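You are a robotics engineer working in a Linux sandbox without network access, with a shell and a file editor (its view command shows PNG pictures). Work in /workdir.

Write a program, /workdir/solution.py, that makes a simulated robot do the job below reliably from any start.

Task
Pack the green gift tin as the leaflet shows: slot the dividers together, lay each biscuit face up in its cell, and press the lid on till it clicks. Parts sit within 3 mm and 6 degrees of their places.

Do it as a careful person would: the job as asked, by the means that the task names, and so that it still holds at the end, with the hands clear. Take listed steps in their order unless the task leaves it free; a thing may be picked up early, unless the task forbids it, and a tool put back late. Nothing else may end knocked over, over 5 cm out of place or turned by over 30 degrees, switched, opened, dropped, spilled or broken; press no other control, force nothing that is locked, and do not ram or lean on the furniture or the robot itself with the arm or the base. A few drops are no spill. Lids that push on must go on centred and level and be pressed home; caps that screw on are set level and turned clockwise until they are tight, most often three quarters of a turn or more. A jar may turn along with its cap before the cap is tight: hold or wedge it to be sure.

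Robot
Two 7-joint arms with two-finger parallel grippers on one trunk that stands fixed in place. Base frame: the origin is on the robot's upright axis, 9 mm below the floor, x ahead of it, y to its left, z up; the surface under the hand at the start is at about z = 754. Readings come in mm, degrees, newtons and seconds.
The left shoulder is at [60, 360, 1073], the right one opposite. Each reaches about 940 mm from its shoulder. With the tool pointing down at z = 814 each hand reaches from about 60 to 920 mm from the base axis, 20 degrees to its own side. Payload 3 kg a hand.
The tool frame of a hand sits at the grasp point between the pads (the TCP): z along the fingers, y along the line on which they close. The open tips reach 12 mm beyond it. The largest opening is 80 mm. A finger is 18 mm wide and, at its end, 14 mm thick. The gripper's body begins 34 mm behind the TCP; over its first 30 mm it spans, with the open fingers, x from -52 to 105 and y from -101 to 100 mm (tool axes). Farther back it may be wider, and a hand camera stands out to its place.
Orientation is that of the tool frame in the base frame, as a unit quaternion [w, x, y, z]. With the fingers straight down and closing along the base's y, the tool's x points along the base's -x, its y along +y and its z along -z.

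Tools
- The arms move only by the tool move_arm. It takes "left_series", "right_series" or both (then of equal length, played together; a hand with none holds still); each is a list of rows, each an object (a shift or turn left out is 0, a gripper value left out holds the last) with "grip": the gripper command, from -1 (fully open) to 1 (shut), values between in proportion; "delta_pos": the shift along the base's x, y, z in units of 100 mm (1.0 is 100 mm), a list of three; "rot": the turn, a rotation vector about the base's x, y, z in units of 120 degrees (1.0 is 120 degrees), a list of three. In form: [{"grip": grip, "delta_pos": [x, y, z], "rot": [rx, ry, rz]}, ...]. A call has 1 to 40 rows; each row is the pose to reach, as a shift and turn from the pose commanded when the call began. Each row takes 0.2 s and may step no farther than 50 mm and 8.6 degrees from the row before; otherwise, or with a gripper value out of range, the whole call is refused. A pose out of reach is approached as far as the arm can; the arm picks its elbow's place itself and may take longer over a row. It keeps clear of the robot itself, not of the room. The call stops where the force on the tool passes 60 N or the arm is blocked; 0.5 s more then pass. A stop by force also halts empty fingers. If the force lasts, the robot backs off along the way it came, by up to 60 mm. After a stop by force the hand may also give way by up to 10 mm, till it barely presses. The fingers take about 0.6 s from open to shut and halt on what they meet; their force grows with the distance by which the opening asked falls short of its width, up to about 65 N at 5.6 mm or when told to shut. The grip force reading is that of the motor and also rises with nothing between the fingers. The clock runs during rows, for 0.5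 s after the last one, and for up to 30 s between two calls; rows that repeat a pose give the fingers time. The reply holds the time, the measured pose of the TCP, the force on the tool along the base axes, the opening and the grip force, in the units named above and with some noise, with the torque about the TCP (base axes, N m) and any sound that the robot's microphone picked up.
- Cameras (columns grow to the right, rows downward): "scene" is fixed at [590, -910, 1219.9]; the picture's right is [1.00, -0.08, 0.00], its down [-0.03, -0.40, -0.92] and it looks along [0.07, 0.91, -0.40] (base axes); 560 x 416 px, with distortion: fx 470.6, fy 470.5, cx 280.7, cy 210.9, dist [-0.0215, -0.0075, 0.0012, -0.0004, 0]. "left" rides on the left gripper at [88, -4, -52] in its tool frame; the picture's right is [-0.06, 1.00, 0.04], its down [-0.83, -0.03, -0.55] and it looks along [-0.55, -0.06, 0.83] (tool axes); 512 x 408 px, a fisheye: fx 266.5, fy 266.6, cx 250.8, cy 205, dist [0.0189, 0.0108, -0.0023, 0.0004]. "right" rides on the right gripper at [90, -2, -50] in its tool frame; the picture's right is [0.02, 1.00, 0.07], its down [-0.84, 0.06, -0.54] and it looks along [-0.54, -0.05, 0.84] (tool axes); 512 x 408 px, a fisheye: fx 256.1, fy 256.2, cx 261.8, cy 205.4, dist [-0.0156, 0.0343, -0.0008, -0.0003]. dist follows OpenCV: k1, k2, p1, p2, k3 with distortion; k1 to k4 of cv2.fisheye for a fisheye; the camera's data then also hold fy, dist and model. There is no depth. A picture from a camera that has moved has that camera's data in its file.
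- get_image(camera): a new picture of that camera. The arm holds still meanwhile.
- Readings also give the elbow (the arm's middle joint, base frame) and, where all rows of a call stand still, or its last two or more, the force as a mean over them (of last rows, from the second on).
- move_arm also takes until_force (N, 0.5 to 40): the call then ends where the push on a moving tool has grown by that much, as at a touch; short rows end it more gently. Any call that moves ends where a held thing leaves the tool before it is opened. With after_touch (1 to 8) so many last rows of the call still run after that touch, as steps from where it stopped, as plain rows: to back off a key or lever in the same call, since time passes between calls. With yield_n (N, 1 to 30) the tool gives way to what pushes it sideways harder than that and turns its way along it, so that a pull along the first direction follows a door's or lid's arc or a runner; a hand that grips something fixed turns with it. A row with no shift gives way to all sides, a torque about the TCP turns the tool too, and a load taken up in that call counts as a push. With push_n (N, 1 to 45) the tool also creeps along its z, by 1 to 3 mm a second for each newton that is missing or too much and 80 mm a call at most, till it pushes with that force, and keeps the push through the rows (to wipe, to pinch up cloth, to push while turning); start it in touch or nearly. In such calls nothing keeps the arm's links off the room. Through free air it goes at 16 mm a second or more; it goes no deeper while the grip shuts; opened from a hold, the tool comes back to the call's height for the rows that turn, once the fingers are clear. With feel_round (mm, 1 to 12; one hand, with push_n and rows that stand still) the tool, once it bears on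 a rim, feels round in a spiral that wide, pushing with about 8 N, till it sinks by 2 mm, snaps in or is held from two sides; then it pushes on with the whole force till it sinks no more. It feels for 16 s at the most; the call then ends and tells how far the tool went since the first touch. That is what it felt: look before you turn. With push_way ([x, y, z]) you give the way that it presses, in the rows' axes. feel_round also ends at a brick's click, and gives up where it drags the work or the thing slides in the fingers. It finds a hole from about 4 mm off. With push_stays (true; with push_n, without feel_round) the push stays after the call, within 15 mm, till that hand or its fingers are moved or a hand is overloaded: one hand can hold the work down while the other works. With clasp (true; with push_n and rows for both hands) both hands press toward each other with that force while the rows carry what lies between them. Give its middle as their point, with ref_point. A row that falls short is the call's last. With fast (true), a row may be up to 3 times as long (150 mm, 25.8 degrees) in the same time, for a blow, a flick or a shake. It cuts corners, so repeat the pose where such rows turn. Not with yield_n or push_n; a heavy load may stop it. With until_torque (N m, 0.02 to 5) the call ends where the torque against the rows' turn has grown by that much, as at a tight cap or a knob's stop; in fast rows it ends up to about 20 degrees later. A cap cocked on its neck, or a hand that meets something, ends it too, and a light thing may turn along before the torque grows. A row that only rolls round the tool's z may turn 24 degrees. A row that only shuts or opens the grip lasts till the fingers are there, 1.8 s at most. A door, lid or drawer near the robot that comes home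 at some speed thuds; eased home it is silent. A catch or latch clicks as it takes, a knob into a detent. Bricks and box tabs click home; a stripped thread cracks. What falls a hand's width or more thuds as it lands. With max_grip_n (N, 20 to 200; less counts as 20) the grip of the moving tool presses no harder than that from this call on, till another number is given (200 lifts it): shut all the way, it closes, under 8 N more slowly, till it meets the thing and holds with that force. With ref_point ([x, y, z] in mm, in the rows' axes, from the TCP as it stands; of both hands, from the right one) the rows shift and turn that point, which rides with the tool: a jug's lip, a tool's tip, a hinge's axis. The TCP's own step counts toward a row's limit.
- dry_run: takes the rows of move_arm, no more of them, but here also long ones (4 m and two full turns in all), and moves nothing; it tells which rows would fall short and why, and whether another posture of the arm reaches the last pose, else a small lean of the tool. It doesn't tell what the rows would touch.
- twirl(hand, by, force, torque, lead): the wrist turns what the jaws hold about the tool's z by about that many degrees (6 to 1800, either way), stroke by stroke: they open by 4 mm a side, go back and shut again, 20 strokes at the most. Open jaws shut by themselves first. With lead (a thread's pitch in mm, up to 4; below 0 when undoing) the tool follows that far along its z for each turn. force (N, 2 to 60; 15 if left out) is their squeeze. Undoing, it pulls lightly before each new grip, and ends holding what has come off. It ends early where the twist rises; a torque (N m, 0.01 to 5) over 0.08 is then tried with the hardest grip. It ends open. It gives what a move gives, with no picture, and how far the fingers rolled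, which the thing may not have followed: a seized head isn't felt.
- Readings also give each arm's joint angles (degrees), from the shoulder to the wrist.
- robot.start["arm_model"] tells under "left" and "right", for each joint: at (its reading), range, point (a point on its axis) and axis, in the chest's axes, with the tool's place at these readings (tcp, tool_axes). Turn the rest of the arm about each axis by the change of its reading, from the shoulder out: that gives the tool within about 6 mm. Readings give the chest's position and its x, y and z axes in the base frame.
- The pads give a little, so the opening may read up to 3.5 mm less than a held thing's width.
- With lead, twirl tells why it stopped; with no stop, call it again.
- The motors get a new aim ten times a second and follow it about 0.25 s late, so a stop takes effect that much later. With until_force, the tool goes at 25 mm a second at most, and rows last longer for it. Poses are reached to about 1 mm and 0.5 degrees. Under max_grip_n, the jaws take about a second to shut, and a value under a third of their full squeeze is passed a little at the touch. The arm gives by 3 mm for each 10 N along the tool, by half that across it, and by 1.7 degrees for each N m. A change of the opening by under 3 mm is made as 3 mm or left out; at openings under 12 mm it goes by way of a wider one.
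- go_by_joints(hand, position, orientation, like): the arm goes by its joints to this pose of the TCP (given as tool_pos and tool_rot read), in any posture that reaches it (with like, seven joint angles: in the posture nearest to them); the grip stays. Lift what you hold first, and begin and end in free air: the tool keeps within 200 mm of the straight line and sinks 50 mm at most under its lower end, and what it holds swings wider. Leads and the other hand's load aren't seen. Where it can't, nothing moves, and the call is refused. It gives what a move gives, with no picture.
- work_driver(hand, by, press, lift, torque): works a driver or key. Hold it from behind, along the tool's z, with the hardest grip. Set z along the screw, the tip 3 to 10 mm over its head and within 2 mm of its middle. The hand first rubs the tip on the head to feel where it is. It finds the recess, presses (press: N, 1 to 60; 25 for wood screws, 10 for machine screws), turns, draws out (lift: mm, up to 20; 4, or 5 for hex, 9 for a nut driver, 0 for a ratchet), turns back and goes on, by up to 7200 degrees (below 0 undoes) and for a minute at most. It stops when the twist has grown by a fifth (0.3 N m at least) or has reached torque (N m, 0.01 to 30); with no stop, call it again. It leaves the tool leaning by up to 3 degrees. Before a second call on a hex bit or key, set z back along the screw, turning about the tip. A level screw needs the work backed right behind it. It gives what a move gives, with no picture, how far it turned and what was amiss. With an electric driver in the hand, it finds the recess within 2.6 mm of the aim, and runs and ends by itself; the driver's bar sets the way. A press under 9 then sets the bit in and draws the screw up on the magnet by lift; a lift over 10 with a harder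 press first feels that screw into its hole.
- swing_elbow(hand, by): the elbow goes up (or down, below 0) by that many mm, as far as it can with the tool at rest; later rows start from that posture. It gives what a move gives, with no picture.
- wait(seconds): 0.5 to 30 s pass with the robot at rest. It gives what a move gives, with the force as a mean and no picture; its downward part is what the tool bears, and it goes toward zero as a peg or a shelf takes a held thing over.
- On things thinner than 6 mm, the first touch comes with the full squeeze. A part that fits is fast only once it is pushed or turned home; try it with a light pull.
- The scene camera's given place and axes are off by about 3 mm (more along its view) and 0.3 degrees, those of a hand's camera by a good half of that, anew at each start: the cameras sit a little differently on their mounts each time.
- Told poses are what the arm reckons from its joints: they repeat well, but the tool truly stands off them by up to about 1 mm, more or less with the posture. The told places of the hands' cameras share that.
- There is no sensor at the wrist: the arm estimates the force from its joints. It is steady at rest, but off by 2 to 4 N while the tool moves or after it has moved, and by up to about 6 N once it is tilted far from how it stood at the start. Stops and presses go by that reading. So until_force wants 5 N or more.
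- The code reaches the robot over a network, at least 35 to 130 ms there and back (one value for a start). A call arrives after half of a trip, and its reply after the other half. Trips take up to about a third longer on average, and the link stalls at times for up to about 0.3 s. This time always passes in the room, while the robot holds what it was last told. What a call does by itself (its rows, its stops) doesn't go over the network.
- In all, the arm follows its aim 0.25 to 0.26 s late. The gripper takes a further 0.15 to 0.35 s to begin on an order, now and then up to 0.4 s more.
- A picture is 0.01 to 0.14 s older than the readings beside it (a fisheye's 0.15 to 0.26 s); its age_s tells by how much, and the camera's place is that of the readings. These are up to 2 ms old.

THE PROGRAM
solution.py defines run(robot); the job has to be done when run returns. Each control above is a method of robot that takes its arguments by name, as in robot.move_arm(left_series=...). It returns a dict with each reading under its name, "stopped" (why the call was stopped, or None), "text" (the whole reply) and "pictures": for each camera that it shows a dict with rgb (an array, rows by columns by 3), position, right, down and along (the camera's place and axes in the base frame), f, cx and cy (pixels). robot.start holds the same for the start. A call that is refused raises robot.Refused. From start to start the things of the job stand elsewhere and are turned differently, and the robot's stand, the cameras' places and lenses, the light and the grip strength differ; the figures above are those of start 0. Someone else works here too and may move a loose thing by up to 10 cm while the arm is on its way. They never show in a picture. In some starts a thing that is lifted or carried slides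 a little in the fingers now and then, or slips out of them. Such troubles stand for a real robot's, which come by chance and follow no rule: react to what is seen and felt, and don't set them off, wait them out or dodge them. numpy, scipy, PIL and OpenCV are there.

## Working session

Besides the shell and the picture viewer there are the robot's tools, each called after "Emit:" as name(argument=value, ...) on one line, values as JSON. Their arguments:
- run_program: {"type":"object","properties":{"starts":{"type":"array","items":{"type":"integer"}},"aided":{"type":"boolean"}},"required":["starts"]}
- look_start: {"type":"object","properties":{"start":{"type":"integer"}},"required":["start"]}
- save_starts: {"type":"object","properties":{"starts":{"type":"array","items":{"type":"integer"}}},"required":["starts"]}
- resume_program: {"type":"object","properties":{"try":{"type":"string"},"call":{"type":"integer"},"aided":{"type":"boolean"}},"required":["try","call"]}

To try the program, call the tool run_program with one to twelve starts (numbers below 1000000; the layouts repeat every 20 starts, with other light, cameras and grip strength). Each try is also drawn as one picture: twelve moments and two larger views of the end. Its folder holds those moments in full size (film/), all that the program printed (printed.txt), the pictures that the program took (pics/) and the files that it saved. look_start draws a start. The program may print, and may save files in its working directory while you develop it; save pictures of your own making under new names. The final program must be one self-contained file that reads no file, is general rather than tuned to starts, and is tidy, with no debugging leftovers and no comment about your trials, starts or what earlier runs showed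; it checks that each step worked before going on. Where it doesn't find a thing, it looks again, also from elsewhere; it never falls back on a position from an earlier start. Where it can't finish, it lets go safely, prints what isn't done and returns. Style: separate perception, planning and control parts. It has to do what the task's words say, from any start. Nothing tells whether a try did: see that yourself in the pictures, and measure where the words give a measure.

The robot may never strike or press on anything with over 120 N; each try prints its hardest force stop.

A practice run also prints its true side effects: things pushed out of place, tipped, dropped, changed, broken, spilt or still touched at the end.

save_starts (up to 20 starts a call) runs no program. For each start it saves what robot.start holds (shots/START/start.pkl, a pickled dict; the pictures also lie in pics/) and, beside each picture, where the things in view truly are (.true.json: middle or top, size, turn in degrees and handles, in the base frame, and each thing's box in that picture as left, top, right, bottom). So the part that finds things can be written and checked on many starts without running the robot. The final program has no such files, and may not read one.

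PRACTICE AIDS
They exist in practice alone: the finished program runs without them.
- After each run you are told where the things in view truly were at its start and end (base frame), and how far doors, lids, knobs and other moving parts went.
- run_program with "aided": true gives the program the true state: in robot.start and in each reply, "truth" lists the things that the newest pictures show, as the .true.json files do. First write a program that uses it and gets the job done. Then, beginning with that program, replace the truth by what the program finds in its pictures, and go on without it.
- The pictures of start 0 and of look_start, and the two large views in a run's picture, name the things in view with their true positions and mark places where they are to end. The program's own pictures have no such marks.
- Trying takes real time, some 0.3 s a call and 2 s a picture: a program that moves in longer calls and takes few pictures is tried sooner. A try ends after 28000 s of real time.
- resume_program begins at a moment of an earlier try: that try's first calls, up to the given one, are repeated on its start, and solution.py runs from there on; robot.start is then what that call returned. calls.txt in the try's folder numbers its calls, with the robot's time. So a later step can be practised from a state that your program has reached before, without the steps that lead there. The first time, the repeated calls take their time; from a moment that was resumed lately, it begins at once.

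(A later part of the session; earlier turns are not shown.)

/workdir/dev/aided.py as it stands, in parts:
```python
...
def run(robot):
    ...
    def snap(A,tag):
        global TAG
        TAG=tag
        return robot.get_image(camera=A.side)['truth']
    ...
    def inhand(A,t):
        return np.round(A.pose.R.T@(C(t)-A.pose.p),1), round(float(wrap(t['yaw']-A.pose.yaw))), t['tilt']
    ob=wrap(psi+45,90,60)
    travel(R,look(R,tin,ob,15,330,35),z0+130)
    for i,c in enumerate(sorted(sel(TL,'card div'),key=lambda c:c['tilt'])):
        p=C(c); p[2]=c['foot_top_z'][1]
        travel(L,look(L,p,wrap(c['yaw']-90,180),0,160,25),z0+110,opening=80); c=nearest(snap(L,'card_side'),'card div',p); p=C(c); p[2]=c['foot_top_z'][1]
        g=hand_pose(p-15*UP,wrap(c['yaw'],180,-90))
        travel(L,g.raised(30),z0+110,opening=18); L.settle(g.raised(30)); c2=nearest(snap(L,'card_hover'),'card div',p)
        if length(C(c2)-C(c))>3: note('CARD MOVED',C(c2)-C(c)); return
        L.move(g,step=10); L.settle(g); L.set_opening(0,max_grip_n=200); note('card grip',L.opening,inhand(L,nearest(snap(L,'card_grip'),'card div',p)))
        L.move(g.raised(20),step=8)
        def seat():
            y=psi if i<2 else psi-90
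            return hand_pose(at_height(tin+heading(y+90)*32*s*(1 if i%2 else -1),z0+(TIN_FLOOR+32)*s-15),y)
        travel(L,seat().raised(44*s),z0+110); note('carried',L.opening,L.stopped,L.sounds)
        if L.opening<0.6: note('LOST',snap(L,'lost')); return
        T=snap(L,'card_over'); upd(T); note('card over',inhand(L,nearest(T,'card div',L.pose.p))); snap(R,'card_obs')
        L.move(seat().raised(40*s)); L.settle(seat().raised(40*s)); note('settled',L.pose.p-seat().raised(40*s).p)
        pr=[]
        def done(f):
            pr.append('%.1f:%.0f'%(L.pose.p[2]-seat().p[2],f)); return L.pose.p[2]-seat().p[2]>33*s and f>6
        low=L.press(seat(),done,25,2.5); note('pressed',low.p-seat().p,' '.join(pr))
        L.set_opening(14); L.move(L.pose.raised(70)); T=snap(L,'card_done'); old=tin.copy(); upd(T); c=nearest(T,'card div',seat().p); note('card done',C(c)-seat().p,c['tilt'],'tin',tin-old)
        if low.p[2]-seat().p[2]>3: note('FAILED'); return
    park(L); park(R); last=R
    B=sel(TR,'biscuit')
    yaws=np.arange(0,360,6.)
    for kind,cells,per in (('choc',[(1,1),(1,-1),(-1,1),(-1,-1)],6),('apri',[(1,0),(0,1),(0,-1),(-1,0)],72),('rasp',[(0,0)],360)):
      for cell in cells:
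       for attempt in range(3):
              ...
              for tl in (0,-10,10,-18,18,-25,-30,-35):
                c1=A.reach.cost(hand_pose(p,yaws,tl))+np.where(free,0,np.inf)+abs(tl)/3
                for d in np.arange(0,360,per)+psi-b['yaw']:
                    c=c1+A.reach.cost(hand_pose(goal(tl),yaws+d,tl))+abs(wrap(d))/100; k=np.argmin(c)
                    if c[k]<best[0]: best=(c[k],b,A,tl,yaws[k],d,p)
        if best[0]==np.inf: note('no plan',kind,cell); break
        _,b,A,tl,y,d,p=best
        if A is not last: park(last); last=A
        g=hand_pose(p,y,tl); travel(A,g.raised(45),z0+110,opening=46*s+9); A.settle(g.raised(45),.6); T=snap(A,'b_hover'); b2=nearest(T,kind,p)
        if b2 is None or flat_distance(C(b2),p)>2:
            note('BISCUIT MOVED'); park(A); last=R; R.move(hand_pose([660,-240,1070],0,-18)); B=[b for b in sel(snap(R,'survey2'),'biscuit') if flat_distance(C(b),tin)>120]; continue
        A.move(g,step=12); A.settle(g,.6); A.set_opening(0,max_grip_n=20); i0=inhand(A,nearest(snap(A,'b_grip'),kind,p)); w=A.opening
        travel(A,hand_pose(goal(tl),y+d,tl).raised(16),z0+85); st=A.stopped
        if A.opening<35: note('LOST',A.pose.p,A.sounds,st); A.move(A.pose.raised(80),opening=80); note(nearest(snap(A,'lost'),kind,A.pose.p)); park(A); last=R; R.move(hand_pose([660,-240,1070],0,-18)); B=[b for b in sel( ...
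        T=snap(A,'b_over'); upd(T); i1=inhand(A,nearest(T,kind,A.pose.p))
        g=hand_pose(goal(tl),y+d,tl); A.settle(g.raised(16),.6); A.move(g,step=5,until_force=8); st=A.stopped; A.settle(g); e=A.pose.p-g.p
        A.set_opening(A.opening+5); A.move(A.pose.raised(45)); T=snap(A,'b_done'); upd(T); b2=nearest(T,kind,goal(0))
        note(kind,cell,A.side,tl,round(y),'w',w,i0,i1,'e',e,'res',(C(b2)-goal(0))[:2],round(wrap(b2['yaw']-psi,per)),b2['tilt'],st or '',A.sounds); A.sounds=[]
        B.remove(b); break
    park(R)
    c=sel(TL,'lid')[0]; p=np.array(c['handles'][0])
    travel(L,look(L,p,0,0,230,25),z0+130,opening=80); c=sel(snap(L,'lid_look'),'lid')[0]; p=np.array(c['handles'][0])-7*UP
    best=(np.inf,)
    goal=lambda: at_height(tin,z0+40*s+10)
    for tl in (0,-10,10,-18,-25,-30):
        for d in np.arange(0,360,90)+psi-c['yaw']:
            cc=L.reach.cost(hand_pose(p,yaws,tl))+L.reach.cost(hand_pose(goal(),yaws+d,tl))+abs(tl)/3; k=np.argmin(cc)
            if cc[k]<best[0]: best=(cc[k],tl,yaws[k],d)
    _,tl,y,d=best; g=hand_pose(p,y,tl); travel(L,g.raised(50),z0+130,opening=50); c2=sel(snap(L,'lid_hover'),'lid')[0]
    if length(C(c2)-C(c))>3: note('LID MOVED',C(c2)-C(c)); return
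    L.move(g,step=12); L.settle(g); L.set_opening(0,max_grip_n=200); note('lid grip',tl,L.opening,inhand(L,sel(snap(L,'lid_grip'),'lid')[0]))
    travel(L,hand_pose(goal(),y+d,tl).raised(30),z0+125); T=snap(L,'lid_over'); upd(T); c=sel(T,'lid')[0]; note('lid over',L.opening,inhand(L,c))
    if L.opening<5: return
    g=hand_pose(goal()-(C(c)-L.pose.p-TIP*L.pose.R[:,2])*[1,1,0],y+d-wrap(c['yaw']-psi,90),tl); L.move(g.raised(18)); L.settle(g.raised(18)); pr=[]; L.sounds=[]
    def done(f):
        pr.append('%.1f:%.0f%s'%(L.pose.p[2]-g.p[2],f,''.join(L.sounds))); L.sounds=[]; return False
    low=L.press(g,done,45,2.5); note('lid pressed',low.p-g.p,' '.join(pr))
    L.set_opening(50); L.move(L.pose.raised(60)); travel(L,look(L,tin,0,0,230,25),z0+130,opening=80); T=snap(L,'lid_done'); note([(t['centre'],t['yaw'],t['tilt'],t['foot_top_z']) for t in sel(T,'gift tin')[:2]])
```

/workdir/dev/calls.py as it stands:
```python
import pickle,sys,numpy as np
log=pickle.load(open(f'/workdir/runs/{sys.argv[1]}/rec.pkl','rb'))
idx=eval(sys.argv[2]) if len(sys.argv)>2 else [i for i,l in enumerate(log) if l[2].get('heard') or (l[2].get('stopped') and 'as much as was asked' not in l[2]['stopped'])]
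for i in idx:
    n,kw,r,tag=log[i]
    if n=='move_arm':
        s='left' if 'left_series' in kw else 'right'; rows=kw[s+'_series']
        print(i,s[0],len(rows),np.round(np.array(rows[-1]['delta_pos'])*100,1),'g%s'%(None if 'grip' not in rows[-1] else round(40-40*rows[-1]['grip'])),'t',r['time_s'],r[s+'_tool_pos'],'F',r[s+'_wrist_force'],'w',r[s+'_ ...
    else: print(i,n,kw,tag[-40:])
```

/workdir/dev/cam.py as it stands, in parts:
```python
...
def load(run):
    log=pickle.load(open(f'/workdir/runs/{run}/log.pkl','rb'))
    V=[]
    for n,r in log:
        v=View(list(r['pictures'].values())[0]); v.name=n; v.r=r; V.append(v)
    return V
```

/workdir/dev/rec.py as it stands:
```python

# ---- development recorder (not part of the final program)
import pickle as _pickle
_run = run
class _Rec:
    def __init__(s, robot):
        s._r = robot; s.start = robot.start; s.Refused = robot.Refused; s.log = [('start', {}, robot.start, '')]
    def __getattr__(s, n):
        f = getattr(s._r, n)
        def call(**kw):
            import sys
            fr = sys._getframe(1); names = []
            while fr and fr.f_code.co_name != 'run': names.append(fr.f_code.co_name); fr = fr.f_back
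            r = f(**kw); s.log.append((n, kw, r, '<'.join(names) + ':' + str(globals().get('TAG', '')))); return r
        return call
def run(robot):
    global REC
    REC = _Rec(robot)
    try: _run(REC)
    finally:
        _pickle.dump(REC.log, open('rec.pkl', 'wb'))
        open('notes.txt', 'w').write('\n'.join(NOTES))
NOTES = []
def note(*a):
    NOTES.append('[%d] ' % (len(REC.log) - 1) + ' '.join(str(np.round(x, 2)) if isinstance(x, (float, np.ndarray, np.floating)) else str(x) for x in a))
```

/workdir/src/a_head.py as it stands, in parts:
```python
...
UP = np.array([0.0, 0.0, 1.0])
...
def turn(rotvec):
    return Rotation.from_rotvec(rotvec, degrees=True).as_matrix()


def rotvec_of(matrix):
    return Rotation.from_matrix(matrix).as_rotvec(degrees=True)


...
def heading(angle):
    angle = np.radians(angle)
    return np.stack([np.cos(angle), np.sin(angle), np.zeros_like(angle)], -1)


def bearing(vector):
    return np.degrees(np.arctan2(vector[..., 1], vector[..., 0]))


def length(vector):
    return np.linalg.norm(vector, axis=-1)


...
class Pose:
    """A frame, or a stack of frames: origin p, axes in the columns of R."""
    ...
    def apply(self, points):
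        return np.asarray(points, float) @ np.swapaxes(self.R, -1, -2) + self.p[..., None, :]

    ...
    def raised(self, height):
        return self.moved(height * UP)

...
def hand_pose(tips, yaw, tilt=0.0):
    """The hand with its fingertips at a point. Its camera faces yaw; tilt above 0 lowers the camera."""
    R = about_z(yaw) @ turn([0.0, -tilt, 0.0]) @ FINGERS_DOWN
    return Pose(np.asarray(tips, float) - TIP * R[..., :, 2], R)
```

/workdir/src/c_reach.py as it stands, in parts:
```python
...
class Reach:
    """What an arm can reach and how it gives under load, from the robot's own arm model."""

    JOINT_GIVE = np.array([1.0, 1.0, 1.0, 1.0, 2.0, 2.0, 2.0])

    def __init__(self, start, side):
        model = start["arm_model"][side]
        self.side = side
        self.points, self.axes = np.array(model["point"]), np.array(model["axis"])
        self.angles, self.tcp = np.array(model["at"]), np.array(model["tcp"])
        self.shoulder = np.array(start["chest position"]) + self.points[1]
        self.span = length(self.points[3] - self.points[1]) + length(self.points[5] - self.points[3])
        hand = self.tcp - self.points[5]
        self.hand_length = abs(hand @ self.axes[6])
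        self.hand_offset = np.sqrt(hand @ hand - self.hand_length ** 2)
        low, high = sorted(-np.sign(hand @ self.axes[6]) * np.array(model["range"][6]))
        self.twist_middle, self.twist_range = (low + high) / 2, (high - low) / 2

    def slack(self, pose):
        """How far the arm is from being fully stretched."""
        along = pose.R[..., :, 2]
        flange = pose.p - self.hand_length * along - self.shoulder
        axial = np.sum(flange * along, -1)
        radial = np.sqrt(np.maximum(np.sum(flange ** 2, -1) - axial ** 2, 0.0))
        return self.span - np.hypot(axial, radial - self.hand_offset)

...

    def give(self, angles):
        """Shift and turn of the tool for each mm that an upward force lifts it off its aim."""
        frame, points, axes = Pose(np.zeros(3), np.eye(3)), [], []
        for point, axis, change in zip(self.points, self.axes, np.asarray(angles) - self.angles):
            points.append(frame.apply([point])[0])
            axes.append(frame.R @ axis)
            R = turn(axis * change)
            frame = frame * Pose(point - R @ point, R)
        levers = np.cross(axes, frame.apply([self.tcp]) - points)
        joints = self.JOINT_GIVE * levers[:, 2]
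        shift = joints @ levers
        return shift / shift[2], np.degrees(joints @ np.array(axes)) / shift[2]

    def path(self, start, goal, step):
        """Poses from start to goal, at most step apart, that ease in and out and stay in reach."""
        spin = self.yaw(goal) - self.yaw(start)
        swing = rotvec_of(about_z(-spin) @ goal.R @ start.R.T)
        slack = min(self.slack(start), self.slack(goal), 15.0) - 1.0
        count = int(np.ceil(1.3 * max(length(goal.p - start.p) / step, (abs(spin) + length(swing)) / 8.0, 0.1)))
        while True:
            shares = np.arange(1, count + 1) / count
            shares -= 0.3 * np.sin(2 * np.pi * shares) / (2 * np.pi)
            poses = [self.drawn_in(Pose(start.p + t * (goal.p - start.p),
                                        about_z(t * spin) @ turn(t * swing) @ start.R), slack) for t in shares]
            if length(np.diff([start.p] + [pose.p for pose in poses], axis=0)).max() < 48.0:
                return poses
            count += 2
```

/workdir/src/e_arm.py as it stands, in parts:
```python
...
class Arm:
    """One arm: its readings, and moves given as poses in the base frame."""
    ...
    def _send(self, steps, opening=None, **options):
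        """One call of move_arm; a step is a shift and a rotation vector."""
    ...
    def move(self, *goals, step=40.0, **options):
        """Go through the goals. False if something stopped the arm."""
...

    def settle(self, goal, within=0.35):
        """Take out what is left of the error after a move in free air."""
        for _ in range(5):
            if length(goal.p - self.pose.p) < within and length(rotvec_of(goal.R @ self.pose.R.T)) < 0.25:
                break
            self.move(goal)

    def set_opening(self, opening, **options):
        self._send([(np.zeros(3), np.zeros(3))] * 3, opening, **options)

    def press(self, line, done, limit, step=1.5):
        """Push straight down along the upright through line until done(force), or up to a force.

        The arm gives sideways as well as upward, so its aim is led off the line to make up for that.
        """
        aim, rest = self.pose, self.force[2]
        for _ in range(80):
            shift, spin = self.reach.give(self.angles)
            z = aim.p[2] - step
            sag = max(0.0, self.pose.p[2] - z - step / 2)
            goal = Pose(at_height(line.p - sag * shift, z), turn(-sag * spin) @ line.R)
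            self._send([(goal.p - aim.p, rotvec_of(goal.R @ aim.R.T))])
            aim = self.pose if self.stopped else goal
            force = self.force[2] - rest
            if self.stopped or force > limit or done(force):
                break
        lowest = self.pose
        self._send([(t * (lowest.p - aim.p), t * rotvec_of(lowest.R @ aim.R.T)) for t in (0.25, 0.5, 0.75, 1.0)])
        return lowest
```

Emit:
run_program(starts=[6], aided=true)

```text
start 6: the program ran to its end; ended at 90 s after 56 calls; force stops 0; side effects: linzer chocolate broken; linzer chocolate broken; linzer chocolate broken; picture: runs/010_start6/film.png
truly, at the start (base frame, mm): green gift tin middle [662.0, -14.0, 759.0], turned 14.0 degrees; card divider middle [476.0, 244.0, 760.0], turned 93.0 degrees; card divider middle [509.0, 245.0, 760.0], turned 93.0 degrees; card divider middle [542.0, 247.0, 760.0], turned 93.0 degrees; card divider middle [575.0, 248.0, 760.0], turned 93.0 degrees; chocolate sandwich biscuit middle [524.0, -263.0, 751.0], turned 107.0 degrees; chocolate sandwich biscuit middle [556.0, -316.0, 751.0], turned -83.0 degrees; chocolate sandwich biscuit middle [619.0, -431.0, 751.0], turned 141.0 degrees; chocolate sandwich biscuit middle [738.0, -328.0, 751.0], turned 166.0 degrees; apricot sandwich biscuit middle [736.0, -253.0, 751.0], turned 106.0 degrees; apricot sandwich biscuit middle [631.0, -243.0, 751.0], turned -48.0 degrees; apricot sandwich biscuit middle [627.0, -355.0, 751.0], turned 57.0 degrees; apricot sandwich biscuit middle [697.0, -422.0, 751.0], turned 116.0 degrees; raspberry sandwich biscuit middle [546.0, -417.0, 751.0], turned 86.0 degrees; gift tin lid middle [707.0, 254.0, 771.0], turned 93.0 degrees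; divider board middle [634.0, 251.0, 746.0], turned -87.0 degrees
truly, at the end (base frame, mm): green gift tin middle [662.0, -14.0, 759.0], turned 14.0 degrees; card divider middle [476.0, 244.0, 760.0], turned 93.0 degrees; card divider middle [509.0, 245.0, 760.0], turned 93.0 degrees; card divider middle [542.0, 247.0, 760.0], turned 93.0 degrees; card divider middle [575.0, 248.0, 760.0], turned 93.0 degrees; chocolate sandwich biscuit middle [-8946.0, 14878.0, -59998.0], turned 107.0 degrees; chocolate sandwich biscuit middle [-8982.0, 15877.0, -59998.0], turned -82.0 degrees; chocolate sandwich biscuit middle [-9017.0, 16876.0, -59998.0], turned 134.0 degrees; chocolate sandwich biscuit middle [744.0, -335.0, 751.0], turned 167.0 degrees; apricot sandwich biscuit middle [741.0, -261.0, 751.0], turned 107.0 degrees; apricot sandwich biscuit middle [637.0, -251.0, 751.0], turned -47.0 degrees; apricot sandwich biscuit middle [632.0, -363.0, 751.0], turned 58.0 degrees; apricot sandwich biscuit middle [703.0, -430.0, 751.0], turned 117.0 degrees; raspberry sandwich biscuit middle [552.0, -426.0, 751.0], turned 87.0 degrees; gift tin lid middle [707.0, 254.0, 771.0], turned 93.0 degrees; small baking tray middle [644.0, -347.0, 746.0], turned -93.0 degrees
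```

```bash
cd /workdir && cat runs/010_start6/notes.txt
```

```text
[29] choco 200 52.0>46.5:46.0/0.0 52.0>46.0:46.0/0.0 52.0>45.5:46.0/0.0 52.0>45.0:45.3/1.6 52.0>44.5:45.1/2.9 52.0>44.0:45.1/4.1 52.0>43.5:44.9/6.1 52.0>43.0:44.9/6.5 52.0>42.5:44.9/9.1 52.0>42.0:44.7/12.3 52.0>41.0:44.7/15.4 52.0>40.0:44.4/18.4 52.0>38.0:35.6/0.4 ['crash']
[35] choco 20 52.0>46.5:46.2/0.3 ['crash']
[43] choco 20 49.0>0.0:0.0/24.4 49.7>0.0:0.4/0.1 ['crash']
[46] moved
[48] moved
[50] moved
[52] moved
[54] moved
[56] moved
```

```bash
cd /workdir && python3 dev/calls.py 010_start6 "range(29,44)" | cut -c1-130; cat > dev/give.py <<'E'
import pickle,runpy,numpy as np,sys
from scipy.optimize import nnls
m=runpy.run_path('/workdir/solution.py'); globals().update({k:v for k,v in m.items() if not k.startswith('__')})
def jac(r,angles):
    frame, points, axes = Pose(np.zeros(3), np.eye(3)), [], []
    for point, axis, change in zip(r.points, r.axes, np.asarray(angles) - r.angles):
        points.append(frame.apply([point])[0]); axes.append(frame.R @ axis); R = turn(axis * change); frame = frame * Pose(point - R @ point, R)
    return np.hstack([np.cross(axes, frame.apply([r.tcp]) - points),np.array(axes)*100])
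A=[];b=[]
for run in ['009_start6','009_start18']:
    log=pickle.load(open(f'/workdir/runs/{run}/rec.pkl','rb')); r=Reach(log[0][2],'left')
    def st(x):
        w,a,bb,c=x['left_tool_rot']; return Pose(np.array(x['left_tool_pos']),Rotation.from_quat([a,bb,c,w]).as_matrix()),np.r_[x['left_wrist_force'],np.array(x['left_torque'])*10]
    aim=None
    for i,(n,kw,x,tag) in enumerate(log):
        if '<press' in tag and len(kw['left_series'])==1:
            if aim is None: aim,F0=st(log[i-1][2])
            row=kw['left_series'][0]; aim=Pose(aim.p+np.array(row['delta_pos'])*100,turn(np.array(row['rot'])*120)@aim.R)
            P,F=st(x); e=np.r_[P.p-aim.p,np.radians(rotvec_of(P.R@aim.R.T))*100]; J=jac(r,x['left_joint angles'])
            A.append((J*(J@(F-F0))[:,None]).T); b.append(e); last=(e.round(1),(F-F0).round(1),r.give(x['left_joint angles'])[0].round(2))
        elif aim is not None: aim=None; print(*last)
A=np.vstack(A);b=np.hstack(b); g,res=nnls(A,b); print(g*1e6,(A@g-b).reshape(-1,6).std(0),b.reshape(-1,6).std(0))
E
python3 dev/give.py; cat > dev/ex4.py <<'E'
def run(robot):
    A=Arm(robot,'left'); rng=np.random.default_rng(0)
    for mode in ('hold','half','slow'):
      E=[]
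      for k in range(6):
        g=hand_pose([650,50,900]+rng.uniform(-40,40,3),rng.uniform(-60,30)); 
        if mode=='slow': A.move(g.raised(10)); A.move(g,step=2)
        else: A.move(g)
        out=[length(A.pose.p-g.p)]
        for j in range(4):
            if mode=='hold': A._send([(np.zeros(3),np.zeros(3))]*3)
            elif mode=='half': A._send([(.5*(g.p-A.pose.p),.5*rotvec_of(g.R@A.pose.R.T))])
            else: A._send([(t*.7*(g.p-A.pose.p),t*.7*rotvec_of(g.R@A.pose.R.T)) for t in (.2,.4,.6,.8,1,1,1,1)])
            out.append(length(A.pose.p-g.p))
        E.append(out+[length(rotvec_of(g.R@A.pose.R.T))])
      note(mode,np.array(E))
E
cat src/a_head.py src/c_reach.py src/e_arm.py dev/ex4.py dev/rec.py > solution.py
```

```text
29 r 3 [0. 0. 0.] g38 t 46.0 [524.7, -262.9, 765.8] F [-0.6, 0.2, 1.4] w 35.6 0.4 crash stopped in row 3 (right hand): the held th
30 r 3 [0. 0. 0.] g54 t 47.2 [524.4, -263.0, 765.7] F [-0.7, -0.3, 0.0] w 53.5 0.1   
31 r 5 [ 31.6 -53.   49.3] g54 t 48.8 [556.1, -316.7, 815.2] F [0.6, 1.6, 1.5] w 53.5 0.1   
32 get_image {'camera': 'right'} :
33 r 6 [ -0.1   0.7 -50.2] gNone t 50.7 [556.9, -315.2, 771.2] F [-3.4, 1.1, 17.0] w 53.9 1.3   
34 r 3 [0. 0. 0.] g52 t 51.9 [557.1, -315.3, 771.3] F [-1.3, 2.0, 17.0] w 51.3 1.2   
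35 r 3 [0. 0. 0.] g46 t 53.5 [556.8, -316.1, 766.6] F [-0.7, 0.1, 6.8] w 46.2 0.3 crash  
36 r 3 [0. 0. 0.] g54 t 55.4 [556.8, -316.0, 766.5] F [-0.4, 1.0, -0.1] w 54.1 0.1   
37 r 18 [  62.2 -115.    48.5] g54 t 59.6 [618.6, -430.0, 813.1] F [1.2, 0.8, 0.5] w 54.1 0.1   
38 get_image {'camera': 'right'} :
39 r 6 [  0.4  -1.  -48.1] gNone t 61.5 [620.0, -432.3, 771.7] F [-2.2, -3.4, 17.0] w 53.9 0.0   
40 r 3 [0. 0. 0.] g49 t 62.9 [619.6, -431.0, 771.4] F [-2.4, 0.1, 17.4] w 49.1 0.8   
41 r 3 [0. 0. 0.] g0 t 66.1 [620.3, -430.1, 771.9] F [-2.4, 2.1, 16.8] w 0.0 24.4   
42 r 3 [0. 0. 0.] g50 t 68.3 [620.2, -430.4, 771.6] F [0.7, -0.4, 1.0] w 50.2 0.1   
43 r 3 [0. 0. 0.] g0 t 71.1 [620.2, -430.5, 772.1] F [0.5, -1.0, 1.3] w 0.4 0.1 crash stopped in row 3 (right hand): the held thin
[ 5.9 -3.4 17.5 -1.7 -2.1  0.3] [ 3.  -1.9 25.6 -1.1 -0.9 -1.9] [ 0.5  -0.33  1.  ]
[ 6.7 -3.7 17.  -1.2 -2.6 -0.4] [ 4.2 -2.9 28.8 -1.9  3.3  1.5] [ 0.57 -0.33  1.  ]
[ 7.  -4.9 20.  -2.  -2.6 -0.3] [ 6.1 -3.3 29.2 -7.5 -3.2 -1.8] [ 0.56 -0.37  1.  ]
[ 6.8 -3.9 19.8 -1.5 -2.8  0.2] [ 6.3 -5.5 26.9  4.9  0.8 -0.1] [ 0.53 -0.3   1.  ]
[11.2 -7.2 30.6 -1.9 -3.7  0.1] [10.7 -8.4 45.6  0.7 -2.5 -0.6] [ 0.51 -0.32  1.  ]
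[ 4.9 -4.8 19.6 -2.3 -1.9  0.8] [ 6.  -1.8 27.1 -0.2  5.5  2.5] [ 0.39 -0.32  1.  ]
[ 5.7 -5.4 18.6 -1.5 -1.7  0.5] [ 7.3 -4.6 27.1 -2.6 -4.9  0.3] [ 0.44 -0.36  1.  ]
[ 5.1 -4.5 17.3 -2.3 -2.1 -0.2] [ 6.5 -9.9 27.7  0.7 -3.9 -1. ] [ 0.42 -0.4   1.  ]
[ 5.2 -3.7 17.  -1.8 -1.9  0.2] [ 2.7 -3.9 25.2  2.9 -3.3  1.1] [ 0.41 -0.29  1.  ]
[ 7.4 -7.5 29.6 -2.9 -3.4  0.6] [  8.6 -10.7  46.2   1.3  -2.8  -0.7] [ 0.39 -0.37  1.  ]
[0.         1.17721887 0.48077967 0.         0.         0.40714789
 5.05335529] [0.53643044 0.61415567 1.06251333 0.41254555 0.34633256 0.29268176] [2.26064643 1.79033639 6.85199334 0.68686299 0.94098506 0.28133771]
```

Emit:
run_program(starts=[6], aided=true)

```text
start 6: the program ran to its end; ended at 144 s after 96 calls; force stops 0; side effects: none; picture: runs/011_start6/film.png
truly, at the start (base frame, mm): green gift tin middle [662.0, -14.0, 759.0], turned 14.0 degrees; card divider middle [476.0, 244.0, 760.0], turned 93.0 degrees; card divider middle [509.0, 245.0, 760.0], turned 93.0 degrees; card divider middle [542.0, 247.0, 760.0], turned 93.0 degrees; card divider middle [575.0, 248.0, 760.0], turned 93.0 degrees; chocolate sandwich biscuit middle [524.0, -263.0, 751.0], turned 107.0 degrees; chocolate sandwich biscuit middle [556.0, -316.0, 751.0], turned -83.0 degrees; chocolate sandwich biscuit middle [619.0, -431.0, 751.0], turned 141.0 degrees; chocolate sandwich biscuit middle [738.0, -328.0, 751.0], turned 166.0 degrees; apricot sandwich biscuit middle [736.0, -253.0, 751.0], turned 106.0 degrees; apricot sandwich biscuit middle [631.0, -243.0, 751.0], turned -48.0 degrees; apricot sandwich biscuit middle [627.0, -355.0, 751.0], turned 57.0 degrees; apricot sandwich biscuit middle [697.0, -422.0, 751.0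], turned 116.0 degrees; raspberry sandwich biscuit middle [546.0, -417.0, 751.0], turned 86.0 degrees; gift tin lid middle [707.0, 254.0, 771.0], turned 93.0 degrees; divider board middle [634.0, 251.0, 746.0], turned -87.0 degrees
truly, at the end (base frame, mm): green gift tin middle [662.0, -14.0, 759.0], turned 14.0 degrees; card divider middle [476.0, 244.0, 760.0], turned 93.0 degrees; card divider middle [509.0, 245.0, 760.0], turned 93.0 degrees; card divider middle [542.0, 247.0, 760.0], turned 93.0 degrees; card divider middle [575.0, 248.0, 760.0], turned 93.0 degrees; chocolate sandwich biscuit middle [524.0, -263.0, 751.0], turned 107.0 degrees; chocolate sandwich biscuit middle [556.0, -316.0, 751.0], turned -83.0 degrees; chocolate sandwich biscuit middle [619.0, -431.0, 751.0], turned 141.0 degrees; chocolate sandwich biscuit middle [738.0, -328.0, 751.0], turned 166.0 degrees; apricot sandwich biscuit middle [736.0, -253.0, 751.0], turned 106.0 degrees; apricot sandwich biscuit middle [631.0, -243.0, 751.0], turned -48.0 degrees; apricot sandwich biscuit middle [627.0, -355.0, 751.0], turned 57.0 degrees; apricot sandwich biscuit middle [697.0, -422.0, 751.0], turned 116.0 degrees; raspberry sandwich biscuit middle [546.0, -417.0, 751.0], turned 86.0 degrees; gift tin lid middle [707.0, 254.0, 771.0], turned 93.0 degrees; divider board middle [634.0, 251.0, 746.0], turned -87.0 degrees
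```

```bash
cd /workdir && cat runs/011_start6/notes.txt
```

```text
[30] hold [[1.15 0.32 0.26 0.37 0.26 0.31]
 [0.57 0.65 0.6  0.6  0.6  0.35]
 [0.77 0.56 0.52 0.55 0.55 0.28]
 [0.13 0.11 0.11 0.11 0.11 0.25]
 [0.9  0.81 0.88 0.81 0.81 0.24]
 [0.74 0.66 0.58 0.58 0.58 0.27]]
[60] half [[0.7  0.58 0.32 0.26 0.35 0.23]
 [0.28 0.26 0.2  0.24 0.37 0.59]
 [1.01 0.61 1.05 0.83 0.34 0.29]
 [0.95 0.66 0.76 0.68 0.49 0.41]
 [1.24 0.51 0.52 0.55 1.08 0.28]
 [1.13 0.83 0.78 0.34 0.15 0.31]]
[96] slow [[1.16 0.4  0.4  0.65 0.22 0.18]
 [1.54 0.35 0.7  0.4  0.38 0.26]
 [0.57 0.44 0.41 0.75 0.67 0.34]
 [0.7  0.77 0.75 0.68 0.64 0.34]
 [1.01 0.57 0.57 0.42 0.42 0.12]
 [0.76 0.74 0.84 0.62 0.62 0.16]]
```

```bash
cd /workdir && python3 - <<'E'
import re
s=open('src/c_reach.py').read()
a=s.index('    def give('); b=s.index('    def path(')
s=s[:a]+'''    def give(self, pose):
        """Shift and turn of the tool for each mm that an upward force lifts it off its aim."""
        arm = pose.p - self.shoulder
        outward, radius = heading(bearing(arm)), length(arm[:2])
        return UP - 0.65 * arm[2] / radius * outward, np.degrees(1.1 / radius) * np.cross(outward, UP)

'''+s[b:]
a=s.index('    JOINT_GIVE'); b=s.index('    def slack(')
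s=s[:a]+'''    def __init__(self, start, side):
        model = start["arm_model"][side]
        shoulder, elbow, wrist = np.array(model["point"])[[1, 3, 5]]
        hand = np.array(model["tcp"]) - wrist
        along = hand @ model["axis"][6]
        self.shoulder = np.array(start["chest position"]) + shoulder
        self.span = length(elbow - shoulder) + length(wrist - elbow)
        self.hand_length, self.hand_offset = abs(along), np.sqrt(hand @ hand - along ** 2)
        low, high = sorted(-np.sign(along) * np.array(model["range"][6]))
        self.twist_middle, self.twist_range = (low + high) / 2, (high - low) / 2

'''+s[b:]
open('src/c_reach.py','w').write(s)
s=open('src/e_arm.py').read()
s=s.replace("self.reach.give(self.angles)","self.reach.give(line)")
a=s.index('    def settle('); b=s.index('    def set_opening')
s=s[:a]+'''    def settle(self, goal, within=0.45):
        """Take out what is left of the error after a move in free air."""
        for _ in range(4):
            shift, spin = goal.p - self.pose.p, rotvec_of(goal.R @ self.pose.R.T)
            if length(shift * [1, 1, 0.5]) < within and length(spin) < within:
                break
            gain = 0.6 if length(shift) < 2.0 else 1.0
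            self._send([(t * gain * shift, t * gain * spin) for t in (0.33, 0.67, 1.0, 1.0)])

'''+s[b:]
open('src/e_arm.py','w').write(s)
s=open('dev/aided.py').read()
s=s.replace("A.move(g,step=12); A.settle(g,.6); A.set_opening(0,max_grip_n=20);","A.move(g.raised(12)); A.move(g,step=5,until_force=8) or note('GUARD',A.pose.p-g.p); A.settle(g,.9); A.set_opening(45.7*s-2.4);")
s=s.replace("w=A.opening\n","w=(A.opening,REC.log[-2][2][A.side+'_grasp_force'])\n")
s=s.replace(" A.settle(g.raised(45),.6);","").replace("A.settle(g.raised(16),.6); ","").replace("A.settle(g); e=","A.settle(g,.6); e=").replace(" L.settle(g.raised(30));","")
s=s.replace("if A.opening<35:","if A.opening<35 or st or REC.log[-1][2][A.side+'_grasp_force']<1.5:")
s=s.replace("if length(C(c2)-C(c))>3: note('CARD MOVED',C(c2)-C(c)); return","""if length(C(c2)-C(c))>3: note('CARD MOVED',C(c2)-C(c)); return""")
s=s.replace("note('LID MOVED',C(c2)-C(c)); return","note('LID MOVED',C(c2)-C(c),c2['yaw']-c['yaw']); d-=c2['yaw']-c['yaw']; g=hand_pose(np.array(c2['handles'][0])-7*UP,y,tl); L.move(g.raised(50)); snap(L,'lid_hover')")
s=s.replace("done,25,2.5)","done,22,3.5)").replace("done,45,2.5)","done,45,3.5)").replace("L.sounds=[]; return False","return bool(L.sounds)")
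s=s.replace("return L.pose.p[2]-seat().p[2]>33*s and f>6","return L.pose.p[2]-seat().p[2]>33*s and f>8 or L.pose.p[2]-seat().p[2]<1 and f>14")
s=s.replace("note('pressed',low.p-seat().p,' '.join(pr))","note('pressed',low.p-seat().p,' '.join(pr),L.sounds)")
open('dev/aided.py','w').write(s)
E
cat src/a_head.py src/c_reach.py src/e_arm.py dev/aided.py dev/rec.py > solution.py
```

```text
(no output)
```

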